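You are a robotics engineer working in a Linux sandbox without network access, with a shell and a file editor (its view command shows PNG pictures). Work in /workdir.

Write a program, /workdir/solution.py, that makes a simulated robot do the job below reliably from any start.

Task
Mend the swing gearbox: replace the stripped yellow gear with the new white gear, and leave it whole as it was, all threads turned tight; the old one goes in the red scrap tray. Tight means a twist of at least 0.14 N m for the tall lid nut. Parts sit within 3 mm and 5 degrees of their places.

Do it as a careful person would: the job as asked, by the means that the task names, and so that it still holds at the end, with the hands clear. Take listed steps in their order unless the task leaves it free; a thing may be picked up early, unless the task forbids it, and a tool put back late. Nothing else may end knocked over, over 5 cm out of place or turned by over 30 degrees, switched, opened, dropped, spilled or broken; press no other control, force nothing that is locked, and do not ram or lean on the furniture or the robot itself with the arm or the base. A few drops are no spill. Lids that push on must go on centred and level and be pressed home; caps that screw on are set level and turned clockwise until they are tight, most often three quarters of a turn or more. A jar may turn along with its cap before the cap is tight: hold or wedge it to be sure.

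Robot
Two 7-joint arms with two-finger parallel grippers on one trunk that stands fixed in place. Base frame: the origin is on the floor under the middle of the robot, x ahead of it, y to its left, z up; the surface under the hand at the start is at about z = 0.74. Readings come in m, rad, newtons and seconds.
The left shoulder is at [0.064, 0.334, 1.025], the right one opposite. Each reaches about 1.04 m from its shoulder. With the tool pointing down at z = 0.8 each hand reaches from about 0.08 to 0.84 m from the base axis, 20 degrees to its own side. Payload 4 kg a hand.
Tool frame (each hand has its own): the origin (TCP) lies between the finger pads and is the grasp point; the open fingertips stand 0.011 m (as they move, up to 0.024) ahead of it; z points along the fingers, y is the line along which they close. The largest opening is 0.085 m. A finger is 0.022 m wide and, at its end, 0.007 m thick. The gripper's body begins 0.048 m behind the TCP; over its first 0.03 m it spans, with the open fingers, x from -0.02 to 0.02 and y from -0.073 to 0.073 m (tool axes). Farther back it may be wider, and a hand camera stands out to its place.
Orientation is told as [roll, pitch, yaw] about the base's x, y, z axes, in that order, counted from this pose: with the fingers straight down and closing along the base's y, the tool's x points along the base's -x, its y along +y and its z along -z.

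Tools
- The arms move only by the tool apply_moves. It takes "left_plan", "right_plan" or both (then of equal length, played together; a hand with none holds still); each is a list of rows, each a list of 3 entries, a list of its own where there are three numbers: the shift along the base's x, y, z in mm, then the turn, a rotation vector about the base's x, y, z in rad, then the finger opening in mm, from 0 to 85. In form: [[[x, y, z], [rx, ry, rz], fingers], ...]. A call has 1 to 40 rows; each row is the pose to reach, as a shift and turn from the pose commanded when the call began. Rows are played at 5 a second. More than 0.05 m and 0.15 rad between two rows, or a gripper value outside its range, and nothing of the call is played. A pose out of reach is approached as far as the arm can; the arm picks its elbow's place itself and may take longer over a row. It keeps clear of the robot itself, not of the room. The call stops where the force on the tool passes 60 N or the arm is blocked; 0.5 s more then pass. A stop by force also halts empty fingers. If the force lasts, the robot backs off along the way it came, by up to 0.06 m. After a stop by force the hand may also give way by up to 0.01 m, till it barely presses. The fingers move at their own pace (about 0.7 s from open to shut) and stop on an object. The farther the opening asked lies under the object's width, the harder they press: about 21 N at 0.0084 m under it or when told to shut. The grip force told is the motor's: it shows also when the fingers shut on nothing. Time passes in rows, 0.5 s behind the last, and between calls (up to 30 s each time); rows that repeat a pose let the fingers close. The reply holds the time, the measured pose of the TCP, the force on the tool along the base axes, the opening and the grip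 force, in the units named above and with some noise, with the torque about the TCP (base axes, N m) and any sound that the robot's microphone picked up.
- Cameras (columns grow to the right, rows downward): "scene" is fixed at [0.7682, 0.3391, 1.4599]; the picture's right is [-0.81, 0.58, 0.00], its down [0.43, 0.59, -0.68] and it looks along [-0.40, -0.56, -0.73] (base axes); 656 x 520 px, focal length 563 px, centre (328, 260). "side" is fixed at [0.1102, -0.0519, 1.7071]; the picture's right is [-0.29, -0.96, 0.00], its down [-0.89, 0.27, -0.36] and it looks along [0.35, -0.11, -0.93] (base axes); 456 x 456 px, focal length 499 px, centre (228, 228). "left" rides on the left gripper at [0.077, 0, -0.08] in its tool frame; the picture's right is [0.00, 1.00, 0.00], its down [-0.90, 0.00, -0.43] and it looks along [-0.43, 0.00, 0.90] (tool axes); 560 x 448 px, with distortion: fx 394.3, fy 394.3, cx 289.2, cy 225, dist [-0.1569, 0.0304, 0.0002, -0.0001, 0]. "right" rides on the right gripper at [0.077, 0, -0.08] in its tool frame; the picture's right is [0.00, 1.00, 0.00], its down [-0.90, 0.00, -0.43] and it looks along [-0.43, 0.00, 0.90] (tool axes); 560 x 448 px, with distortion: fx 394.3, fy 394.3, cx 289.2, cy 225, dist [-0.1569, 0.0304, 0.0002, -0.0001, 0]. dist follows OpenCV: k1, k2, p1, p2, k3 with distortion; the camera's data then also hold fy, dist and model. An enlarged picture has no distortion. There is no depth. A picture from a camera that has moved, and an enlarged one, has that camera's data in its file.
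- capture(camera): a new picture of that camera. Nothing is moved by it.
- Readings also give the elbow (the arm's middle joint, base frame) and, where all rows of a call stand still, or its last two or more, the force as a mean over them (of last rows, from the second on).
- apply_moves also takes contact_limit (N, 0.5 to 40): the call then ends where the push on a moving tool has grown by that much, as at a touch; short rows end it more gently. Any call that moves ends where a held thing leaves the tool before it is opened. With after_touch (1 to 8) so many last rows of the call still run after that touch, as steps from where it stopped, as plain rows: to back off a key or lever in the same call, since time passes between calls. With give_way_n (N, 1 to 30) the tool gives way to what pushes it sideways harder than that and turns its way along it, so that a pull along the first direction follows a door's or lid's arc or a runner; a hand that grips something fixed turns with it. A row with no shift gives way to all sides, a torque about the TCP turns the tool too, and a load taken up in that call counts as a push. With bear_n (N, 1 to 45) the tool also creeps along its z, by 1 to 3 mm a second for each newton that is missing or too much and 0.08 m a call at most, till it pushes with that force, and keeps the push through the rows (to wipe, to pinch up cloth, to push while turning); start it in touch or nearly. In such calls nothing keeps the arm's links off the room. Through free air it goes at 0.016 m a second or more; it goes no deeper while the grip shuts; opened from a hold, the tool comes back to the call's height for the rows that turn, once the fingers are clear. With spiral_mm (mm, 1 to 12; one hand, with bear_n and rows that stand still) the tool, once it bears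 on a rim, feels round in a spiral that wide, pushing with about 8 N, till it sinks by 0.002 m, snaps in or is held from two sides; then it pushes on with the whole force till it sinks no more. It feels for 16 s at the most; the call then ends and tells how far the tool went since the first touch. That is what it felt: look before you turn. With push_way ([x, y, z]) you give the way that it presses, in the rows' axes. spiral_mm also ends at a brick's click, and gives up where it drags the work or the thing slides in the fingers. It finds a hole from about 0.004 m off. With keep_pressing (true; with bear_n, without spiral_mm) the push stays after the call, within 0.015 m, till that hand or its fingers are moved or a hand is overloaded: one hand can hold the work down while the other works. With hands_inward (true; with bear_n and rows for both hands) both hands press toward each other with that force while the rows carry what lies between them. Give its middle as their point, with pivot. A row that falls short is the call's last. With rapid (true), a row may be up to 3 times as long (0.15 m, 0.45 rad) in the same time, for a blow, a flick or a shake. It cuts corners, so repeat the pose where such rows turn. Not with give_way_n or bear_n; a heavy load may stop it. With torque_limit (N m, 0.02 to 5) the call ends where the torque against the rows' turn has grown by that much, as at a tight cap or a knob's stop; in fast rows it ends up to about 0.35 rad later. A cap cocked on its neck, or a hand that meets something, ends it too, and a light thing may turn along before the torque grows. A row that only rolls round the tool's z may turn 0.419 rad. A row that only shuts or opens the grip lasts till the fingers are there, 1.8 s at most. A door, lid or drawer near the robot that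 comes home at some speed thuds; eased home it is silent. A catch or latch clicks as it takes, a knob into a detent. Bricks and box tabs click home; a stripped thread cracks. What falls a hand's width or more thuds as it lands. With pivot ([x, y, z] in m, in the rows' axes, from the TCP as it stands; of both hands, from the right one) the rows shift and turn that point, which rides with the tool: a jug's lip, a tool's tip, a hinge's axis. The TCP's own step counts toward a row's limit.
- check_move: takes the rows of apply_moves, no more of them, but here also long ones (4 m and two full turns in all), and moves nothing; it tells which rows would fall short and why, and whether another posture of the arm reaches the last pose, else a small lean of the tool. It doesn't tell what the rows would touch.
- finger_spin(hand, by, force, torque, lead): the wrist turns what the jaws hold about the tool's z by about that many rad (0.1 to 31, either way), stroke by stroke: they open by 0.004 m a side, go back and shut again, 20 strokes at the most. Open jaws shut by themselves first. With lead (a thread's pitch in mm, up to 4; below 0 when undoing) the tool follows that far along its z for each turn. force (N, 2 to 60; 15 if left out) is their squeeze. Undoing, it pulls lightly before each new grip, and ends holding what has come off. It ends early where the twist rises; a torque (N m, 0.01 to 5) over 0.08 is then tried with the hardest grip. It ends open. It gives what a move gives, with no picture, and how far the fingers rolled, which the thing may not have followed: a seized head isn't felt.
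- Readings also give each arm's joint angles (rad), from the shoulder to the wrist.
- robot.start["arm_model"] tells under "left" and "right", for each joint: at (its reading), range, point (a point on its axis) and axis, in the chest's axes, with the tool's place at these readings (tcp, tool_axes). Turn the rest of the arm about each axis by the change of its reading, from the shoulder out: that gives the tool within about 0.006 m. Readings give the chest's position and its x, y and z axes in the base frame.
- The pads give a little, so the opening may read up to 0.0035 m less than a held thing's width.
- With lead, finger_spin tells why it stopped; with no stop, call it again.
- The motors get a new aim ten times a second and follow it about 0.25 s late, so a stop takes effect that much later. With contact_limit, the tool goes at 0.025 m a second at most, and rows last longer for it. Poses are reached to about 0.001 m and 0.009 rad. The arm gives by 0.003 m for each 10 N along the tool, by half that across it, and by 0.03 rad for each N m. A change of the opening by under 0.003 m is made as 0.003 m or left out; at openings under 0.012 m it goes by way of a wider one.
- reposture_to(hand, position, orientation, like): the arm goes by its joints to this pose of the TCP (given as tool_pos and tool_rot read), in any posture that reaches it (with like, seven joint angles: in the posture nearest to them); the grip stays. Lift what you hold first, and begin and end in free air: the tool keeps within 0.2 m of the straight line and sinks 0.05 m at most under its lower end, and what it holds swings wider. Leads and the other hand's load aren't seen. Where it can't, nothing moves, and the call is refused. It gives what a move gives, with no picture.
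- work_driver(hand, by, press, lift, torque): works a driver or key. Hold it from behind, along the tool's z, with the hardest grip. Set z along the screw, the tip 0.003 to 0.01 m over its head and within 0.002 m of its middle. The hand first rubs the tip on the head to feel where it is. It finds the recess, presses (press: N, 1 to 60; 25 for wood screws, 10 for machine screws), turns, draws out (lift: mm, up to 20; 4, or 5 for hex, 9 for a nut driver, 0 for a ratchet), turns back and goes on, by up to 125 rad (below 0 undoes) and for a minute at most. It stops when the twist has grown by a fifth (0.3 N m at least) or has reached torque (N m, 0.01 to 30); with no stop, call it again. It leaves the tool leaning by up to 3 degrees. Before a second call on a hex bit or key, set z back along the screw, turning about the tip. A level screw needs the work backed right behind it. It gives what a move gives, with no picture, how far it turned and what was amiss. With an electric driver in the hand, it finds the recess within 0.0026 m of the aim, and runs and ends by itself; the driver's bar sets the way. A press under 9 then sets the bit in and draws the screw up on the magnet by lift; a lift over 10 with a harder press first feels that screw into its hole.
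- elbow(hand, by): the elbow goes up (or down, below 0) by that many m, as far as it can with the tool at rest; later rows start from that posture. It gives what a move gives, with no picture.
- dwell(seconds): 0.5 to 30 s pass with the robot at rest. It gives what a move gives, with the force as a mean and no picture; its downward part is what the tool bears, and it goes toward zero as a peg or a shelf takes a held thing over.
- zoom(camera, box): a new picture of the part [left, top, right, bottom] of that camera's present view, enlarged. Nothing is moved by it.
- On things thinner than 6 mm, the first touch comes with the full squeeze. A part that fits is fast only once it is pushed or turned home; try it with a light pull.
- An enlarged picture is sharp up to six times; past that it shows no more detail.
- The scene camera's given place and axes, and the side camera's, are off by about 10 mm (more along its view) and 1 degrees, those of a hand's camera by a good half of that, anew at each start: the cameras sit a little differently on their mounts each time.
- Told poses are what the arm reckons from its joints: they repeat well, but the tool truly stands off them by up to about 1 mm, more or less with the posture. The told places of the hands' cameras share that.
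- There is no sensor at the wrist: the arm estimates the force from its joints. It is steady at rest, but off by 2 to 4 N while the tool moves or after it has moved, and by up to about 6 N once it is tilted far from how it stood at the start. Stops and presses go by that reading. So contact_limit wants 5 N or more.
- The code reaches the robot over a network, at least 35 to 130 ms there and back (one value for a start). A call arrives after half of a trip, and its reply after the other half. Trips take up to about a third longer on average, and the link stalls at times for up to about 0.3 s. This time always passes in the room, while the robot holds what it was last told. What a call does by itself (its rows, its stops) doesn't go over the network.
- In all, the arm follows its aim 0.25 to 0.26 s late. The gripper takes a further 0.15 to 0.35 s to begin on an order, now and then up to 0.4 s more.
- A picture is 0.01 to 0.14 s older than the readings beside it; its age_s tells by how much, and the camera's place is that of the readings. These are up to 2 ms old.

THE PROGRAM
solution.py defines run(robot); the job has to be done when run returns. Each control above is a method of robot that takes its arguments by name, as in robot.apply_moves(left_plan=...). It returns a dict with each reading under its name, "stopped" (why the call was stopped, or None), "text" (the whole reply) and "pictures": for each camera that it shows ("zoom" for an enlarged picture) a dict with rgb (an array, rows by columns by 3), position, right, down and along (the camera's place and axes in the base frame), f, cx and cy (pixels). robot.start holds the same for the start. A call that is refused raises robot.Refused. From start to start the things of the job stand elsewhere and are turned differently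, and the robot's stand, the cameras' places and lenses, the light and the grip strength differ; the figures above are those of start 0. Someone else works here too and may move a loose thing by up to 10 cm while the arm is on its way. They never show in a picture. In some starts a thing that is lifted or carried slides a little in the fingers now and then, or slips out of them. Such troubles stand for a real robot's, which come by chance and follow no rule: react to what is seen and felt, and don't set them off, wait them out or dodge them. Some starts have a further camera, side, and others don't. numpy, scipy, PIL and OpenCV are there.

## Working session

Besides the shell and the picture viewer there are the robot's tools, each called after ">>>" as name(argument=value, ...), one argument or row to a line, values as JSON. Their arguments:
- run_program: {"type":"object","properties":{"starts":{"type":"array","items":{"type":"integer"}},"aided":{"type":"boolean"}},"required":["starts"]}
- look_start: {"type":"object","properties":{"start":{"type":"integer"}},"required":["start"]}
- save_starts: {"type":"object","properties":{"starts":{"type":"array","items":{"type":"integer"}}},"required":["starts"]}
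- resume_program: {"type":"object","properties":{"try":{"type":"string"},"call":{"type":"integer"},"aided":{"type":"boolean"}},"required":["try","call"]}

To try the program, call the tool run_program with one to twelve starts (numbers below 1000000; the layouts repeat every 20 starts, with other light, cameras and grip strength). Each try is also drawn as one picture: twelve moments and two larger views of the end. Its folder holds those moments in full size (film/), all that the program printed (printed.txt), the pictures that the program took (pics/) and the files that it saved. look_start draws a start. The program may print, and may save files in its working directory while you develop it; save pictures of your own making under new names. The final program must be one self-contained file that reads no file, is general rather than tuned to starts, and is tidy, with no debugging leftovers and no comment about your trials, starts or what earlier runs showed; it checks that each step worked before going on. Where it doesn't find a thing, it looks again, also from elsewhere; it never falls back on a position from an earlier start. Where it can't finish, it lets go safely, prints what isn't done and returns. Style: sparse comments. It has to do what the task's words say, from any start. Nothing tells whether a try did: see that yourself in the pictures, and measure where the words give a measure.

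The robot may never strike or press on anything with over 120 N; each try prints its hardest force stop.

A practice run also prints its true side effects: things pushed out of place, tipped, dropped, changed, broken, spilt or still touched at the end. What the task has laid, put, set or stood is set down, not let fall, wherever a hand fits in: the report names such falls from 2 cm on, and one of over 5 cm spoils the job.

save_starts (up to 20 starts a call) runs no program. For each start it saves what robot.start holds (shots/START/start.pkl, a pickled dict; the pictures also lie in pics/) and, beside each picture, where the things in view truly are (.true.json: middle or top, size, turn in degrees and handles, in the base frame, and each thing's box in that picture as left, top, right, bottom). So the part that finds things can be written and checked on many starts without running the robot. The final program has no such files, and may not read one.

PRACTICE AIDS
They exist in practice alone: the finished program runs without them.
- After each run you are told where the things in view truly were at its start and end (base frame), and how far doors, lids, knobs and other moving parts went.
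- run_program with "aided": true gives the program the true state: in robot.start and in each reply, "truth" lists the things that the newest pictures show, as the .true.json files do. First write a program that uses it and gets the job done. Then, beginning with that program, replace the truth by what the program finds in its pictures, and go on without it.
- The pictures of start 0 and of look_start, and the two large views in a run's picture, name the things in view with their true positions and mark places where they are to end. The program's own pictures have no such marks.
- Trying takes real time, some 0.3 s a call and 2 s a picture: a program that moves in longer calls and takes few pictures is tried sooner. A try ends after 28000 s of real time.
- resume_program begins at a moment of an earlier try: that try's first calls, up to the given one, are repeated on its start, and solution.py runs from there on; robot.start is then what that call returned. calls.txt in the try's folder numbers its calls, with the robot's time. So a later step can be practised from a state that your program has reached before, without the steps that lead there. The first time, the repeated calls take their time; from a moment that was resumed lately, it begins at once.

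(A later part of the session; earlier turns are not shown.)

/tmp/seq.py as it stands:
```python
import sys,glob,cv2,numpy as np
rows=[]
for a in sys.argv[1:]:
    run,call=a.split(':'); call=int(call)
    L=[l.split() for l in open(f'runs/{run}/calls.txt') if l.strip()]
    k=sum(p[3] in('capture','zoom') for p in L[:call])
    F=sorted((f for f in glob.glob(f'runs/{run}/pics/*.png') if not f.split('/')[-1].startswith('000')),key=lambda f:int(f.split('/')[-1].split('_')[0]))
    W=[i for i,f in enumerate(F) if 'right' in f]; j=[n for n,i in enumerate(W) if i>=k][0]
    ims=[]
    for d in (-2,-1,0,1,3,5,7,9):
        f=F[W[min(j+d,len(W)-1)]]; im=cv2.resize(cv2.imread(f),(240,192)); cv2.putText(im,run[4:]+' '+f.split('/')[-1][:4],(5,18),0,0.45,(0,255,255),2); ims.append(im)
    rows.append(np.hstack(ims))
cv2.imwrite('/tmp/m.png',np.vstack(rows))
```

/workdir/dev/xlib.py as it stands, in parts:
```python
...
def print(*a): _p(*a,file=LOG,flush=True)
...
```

View /tmp/s.png

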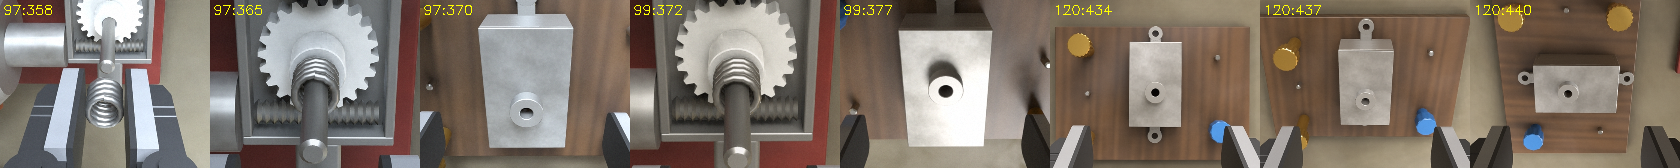

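View /tmp/m1.png

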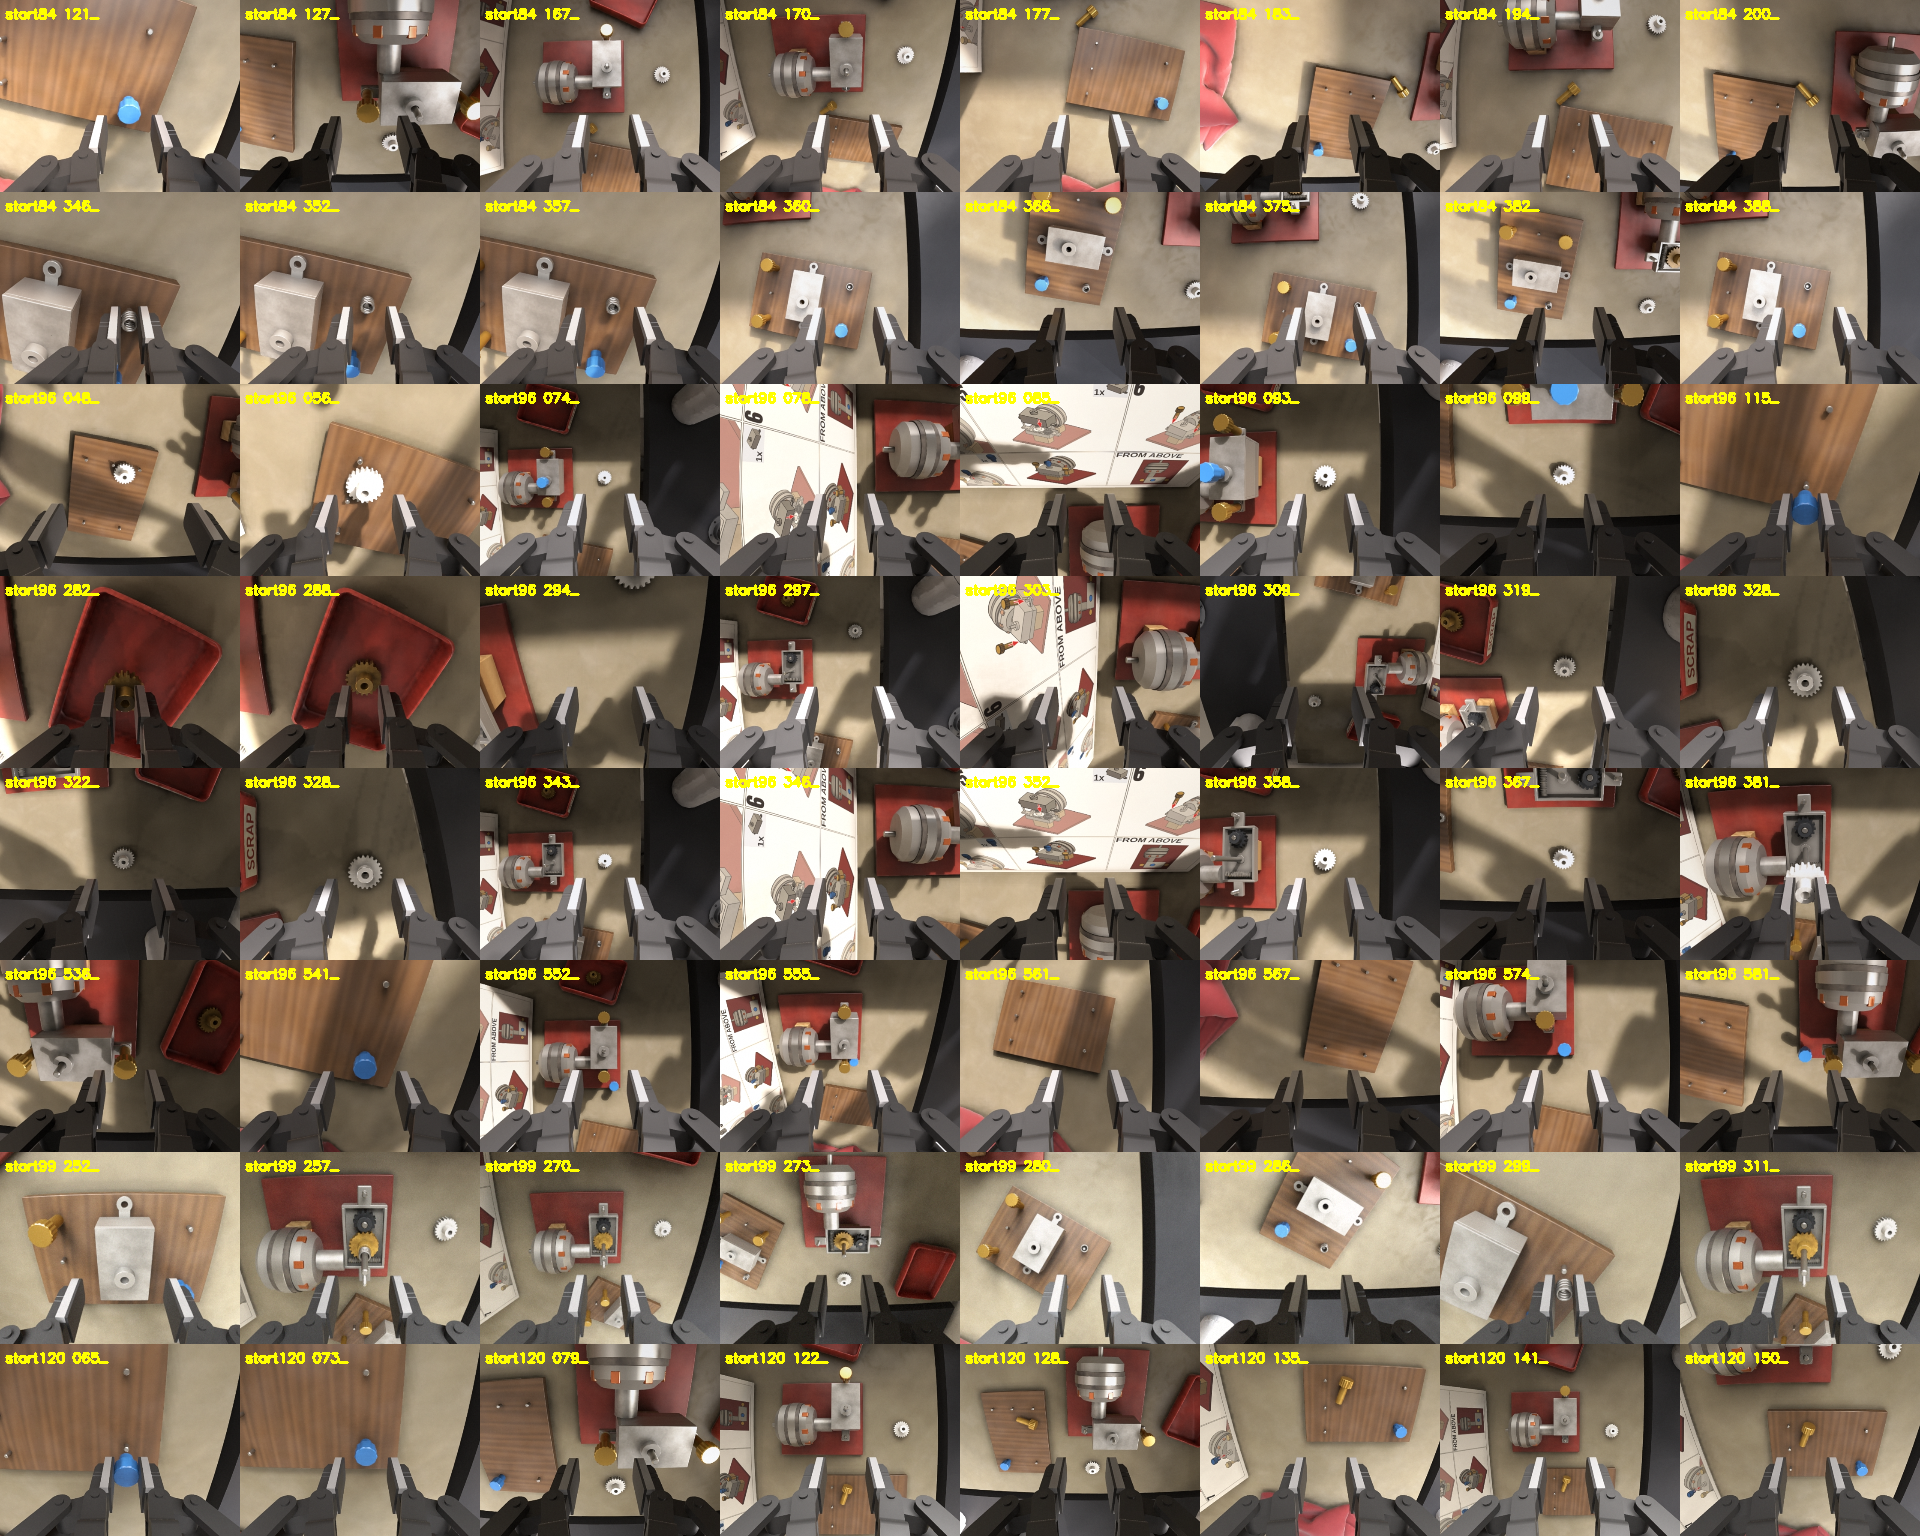

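View /tmp/m.png

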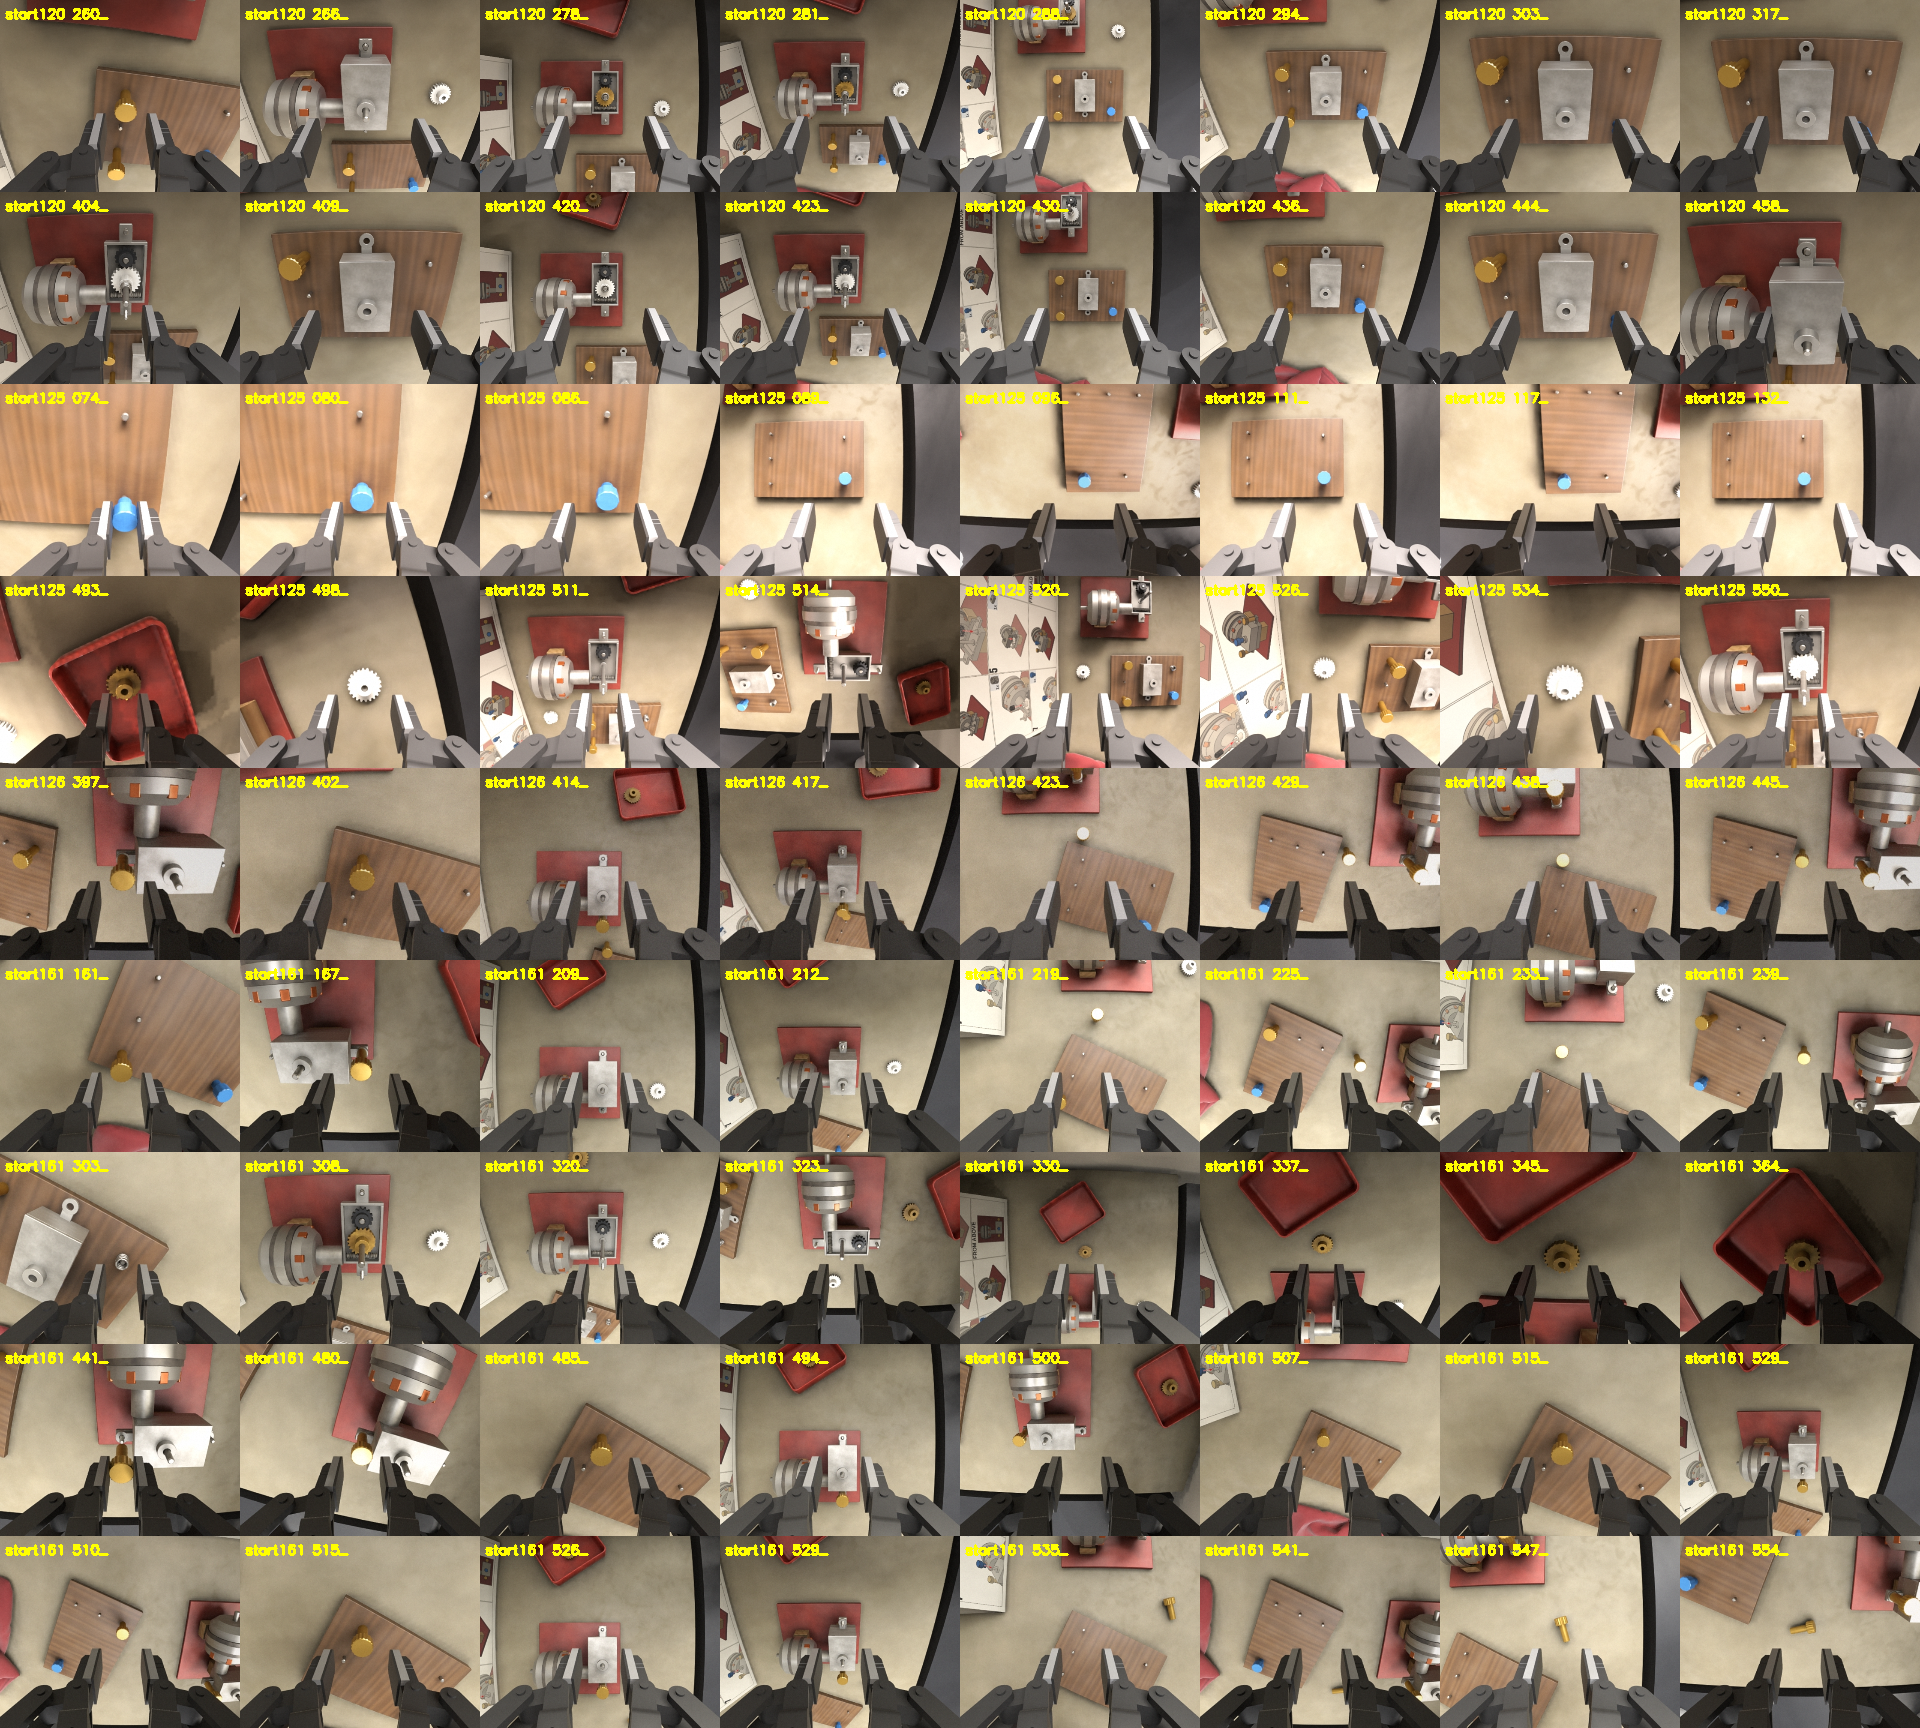

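```bash
cd /workdir; python3 - <<'E'
import glob,cv2,numpy as np
num=lambda f:int(f.split('/')[-1].split('_')[0])
for r,a,b in (('047_start125',55,215),('045_start84',295,385)):
    L=[l.split() for l in open(f'runs/{r}/calls.txt') if l.strip()]
    print(''.join({'apply_moves':'m','capture':'c','zoom':'z','reposture_to':'R','finger_spin':'F','check_move':'k'}.get(p[3],'?') for p in L)[a:b])
F=[f for f in sorted(glob.glob('runs/047_start125/pics/*_zoom.png'),key=num) if 70<=num(f)<260][:47]+glob.glob('runs/047_start120/pics/405_zoom.png')
ims=[]
for f in F:
    im=cv2.resize(cv2.imread(f),(240,192)); cv2.putText(im,f.split('/')[1][9:]+':'+str(num(f)),(3,14),0,0.45,(0,0,255),1); ims.append(im)
while len(ims)%8: ims.append(np.zeros_like(ims[0]))
cv2.imwrite('/tmp/m.png',np.vstack([np.hstack(ims[i:i+8]) for i in range(0,len(ims),8)]))
E
```

```text
zmmczmmmczkmmczmczmczmczmczzzzzzzmczmczmczmczzzzzzzmczmczmczmczzzzzzzmczmRmczmczmczmczzzzzzzmczmczmczmczzzzmczzzzzzzmczzzzzzzmczmczmczmczmczmRmczmczmczzzzzzmczm
mczmmczmmmczkmmczmczmczmczmczzzzmczmczmczmczmczmczmczmczzzzzzzmczmczmczmczzzzzzzmczmczmczk
```

View /tmp/m.png

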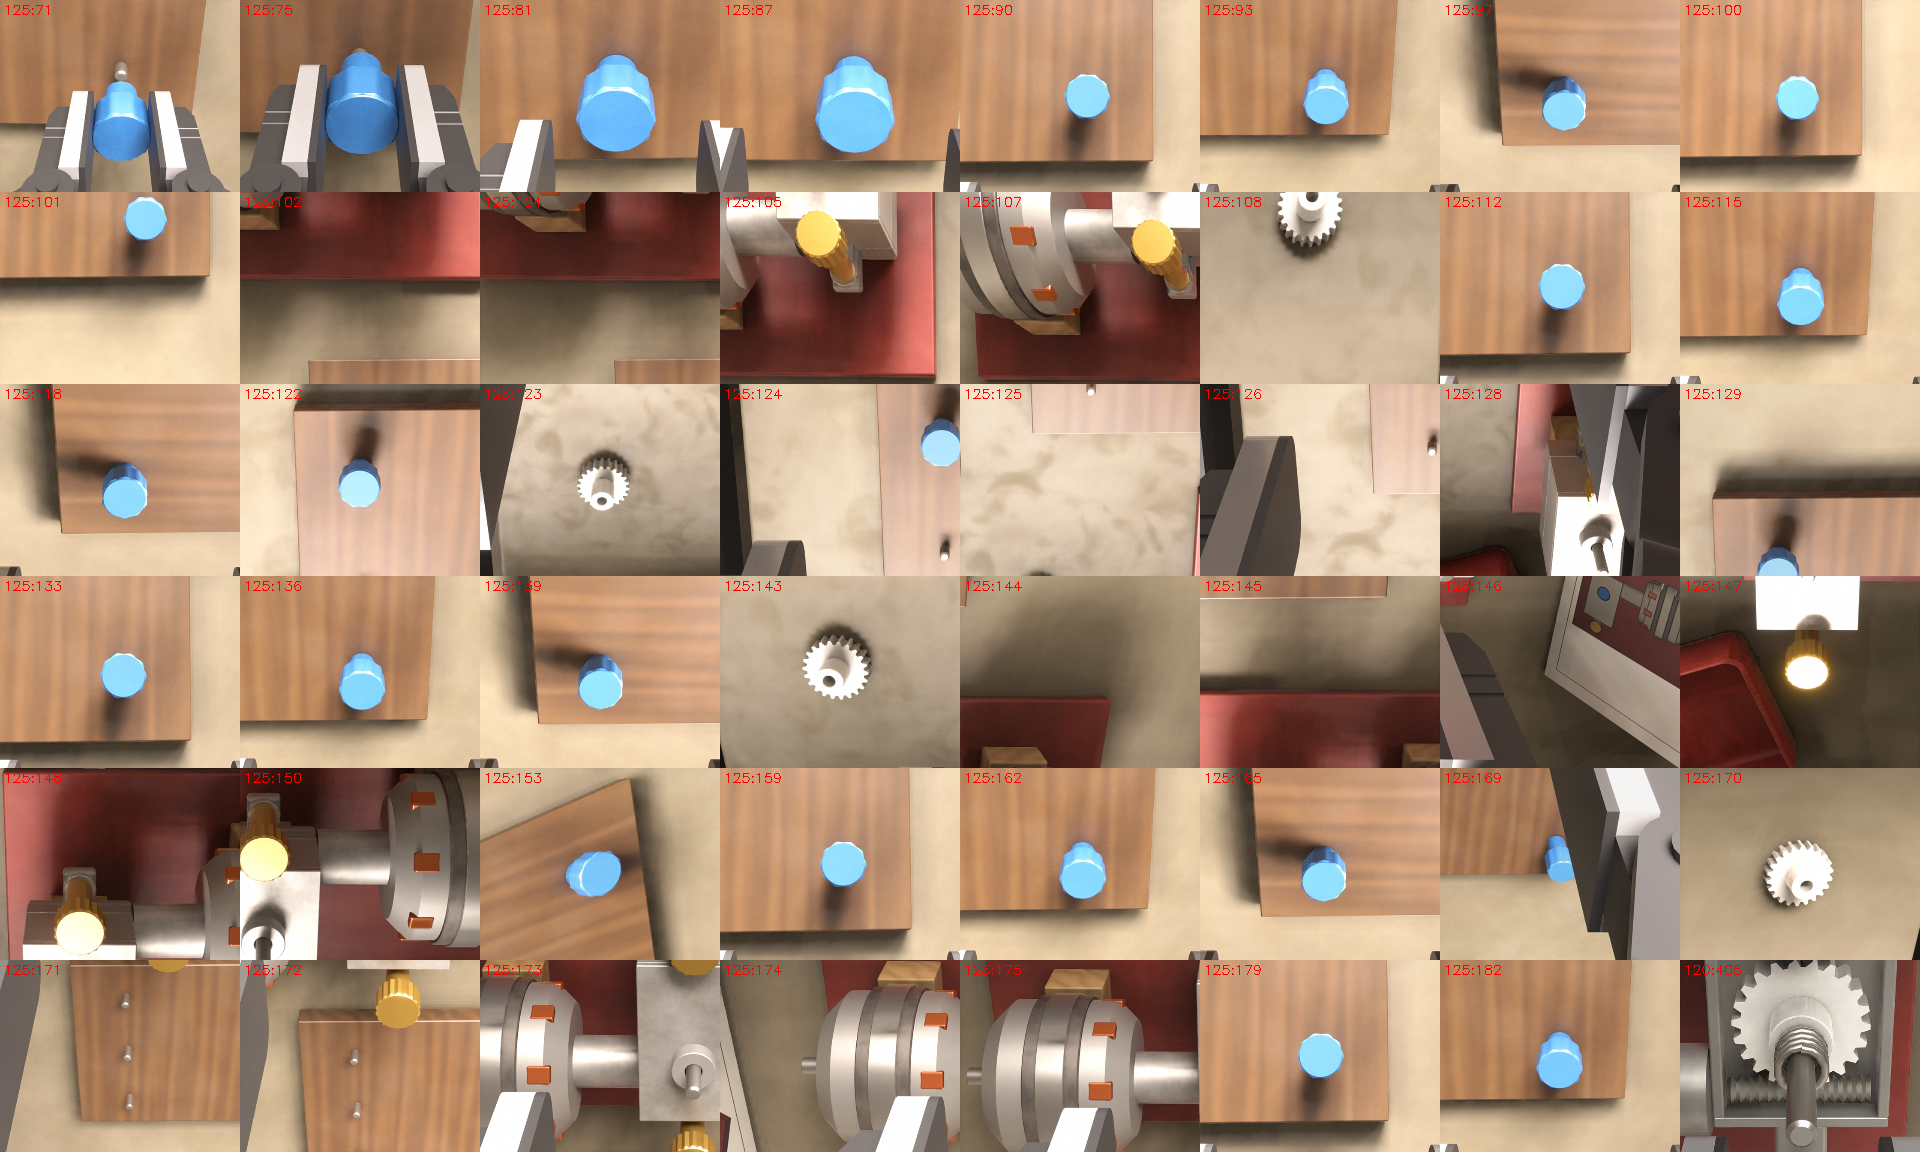

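```bash
cd /workdir; python3 /tmp/seq.py 047_start97:98 047_start98:79 047_start99:89 047_start122:105 047_start164:226; cat dev/src_045/[a-e]_*.py | cmp - solution.py && echo "same as tested"; grep -n "#" solution.py | grep -v -- "-----" | cut -c1-150; grep -n "print(" solution.py | cut -c1-140
```

```text
same as tested
87:# Styles: 'sharp' shows all edges, 'round' rims and silhouettes, 'line' a flat outline, 'mask' only hides.
361:# A part's origin is the middle of its underside, the gearbox's is the foot of its shaft's axis.
408:# Round the gearbox: the table, and room that the hand keeps out of (wall, window sill, leaflet, the far left).
456:# Where a part can be gripped: across this point, this wide, along any of these directions.
461:# Where a part goes: on what, how, over a post of which height, and with which heading of the hand.
880:# The hand's pose in the part's frame, the width between the pads, their opening, and whether it is the carrying grasp.
1223:# `bodies` are the shapes that need room at the pose, each with the things that it may touch.
844:            print('The arm keeps its posture.')
1539:            print(f'The {hand.held.name} could not be set down ({trouble}).')
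1549:        print('The gearbox is mended and the old gear is in the tray.')
1551:        print(f'Stopped: {trouble}. Not done:', ', '.join(f'{action} the {part.name}' for action, part in job.steps))
```

View /tmp/m.png

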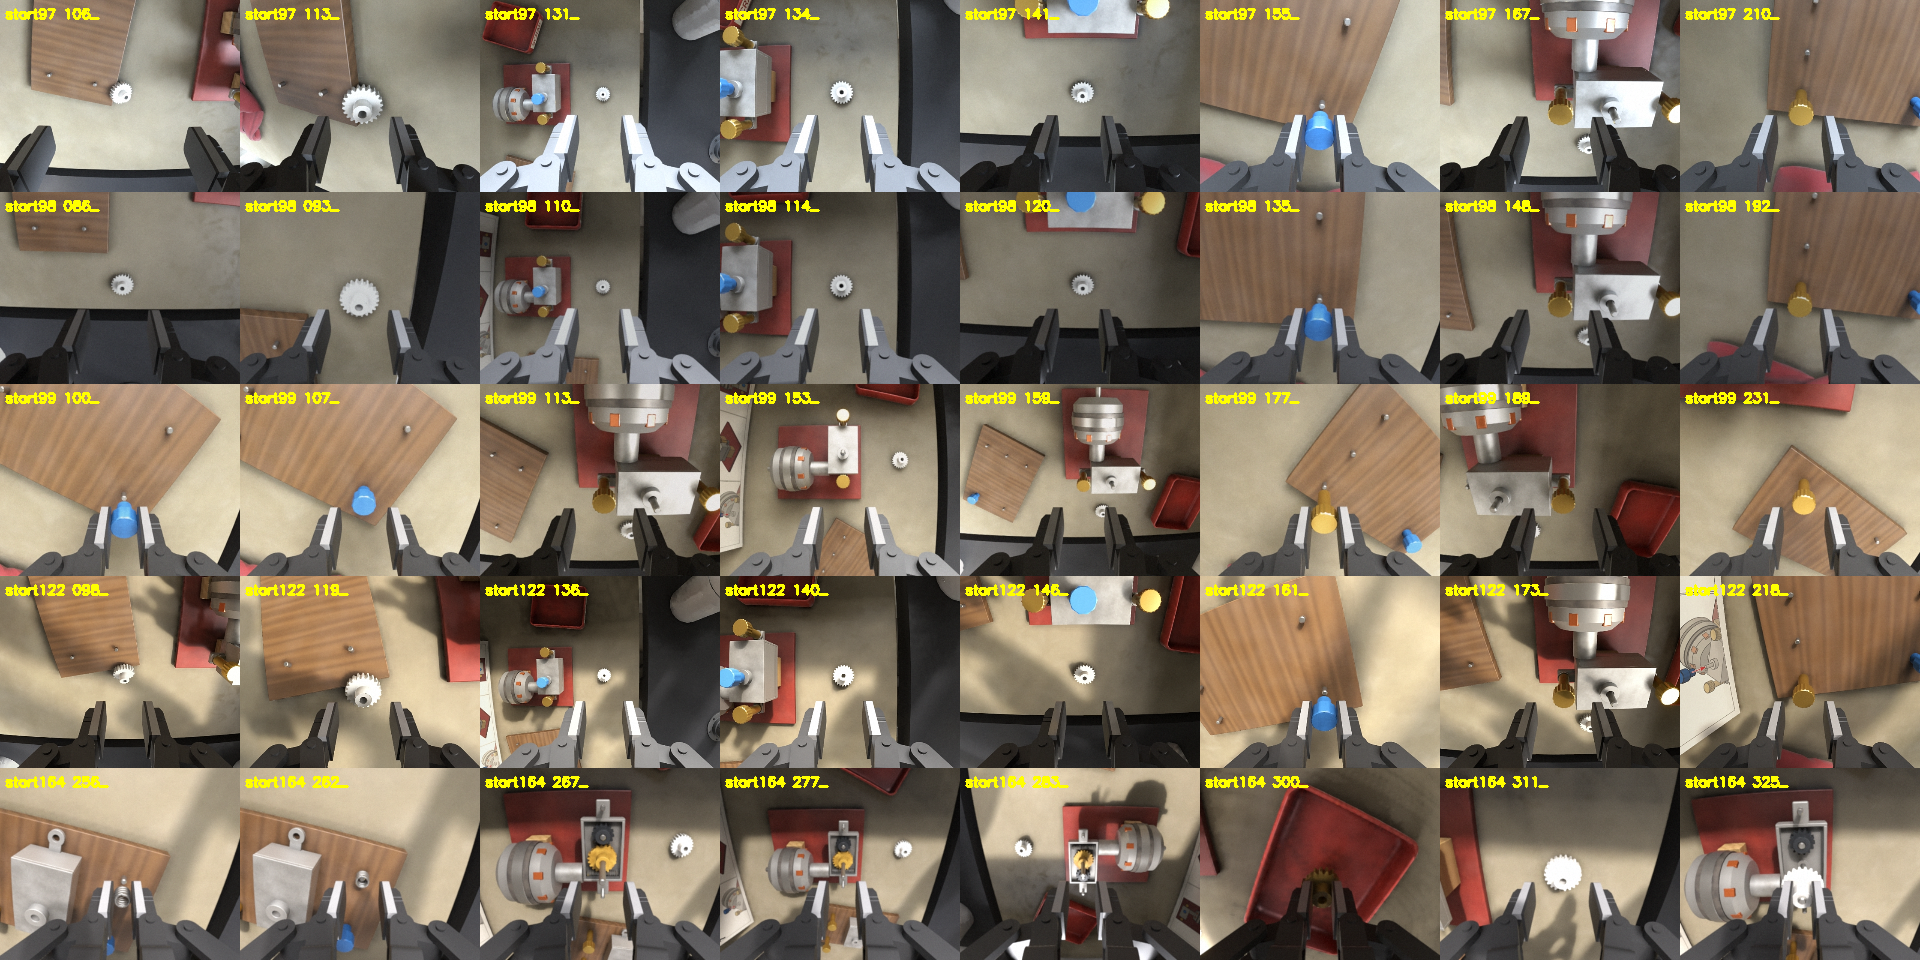

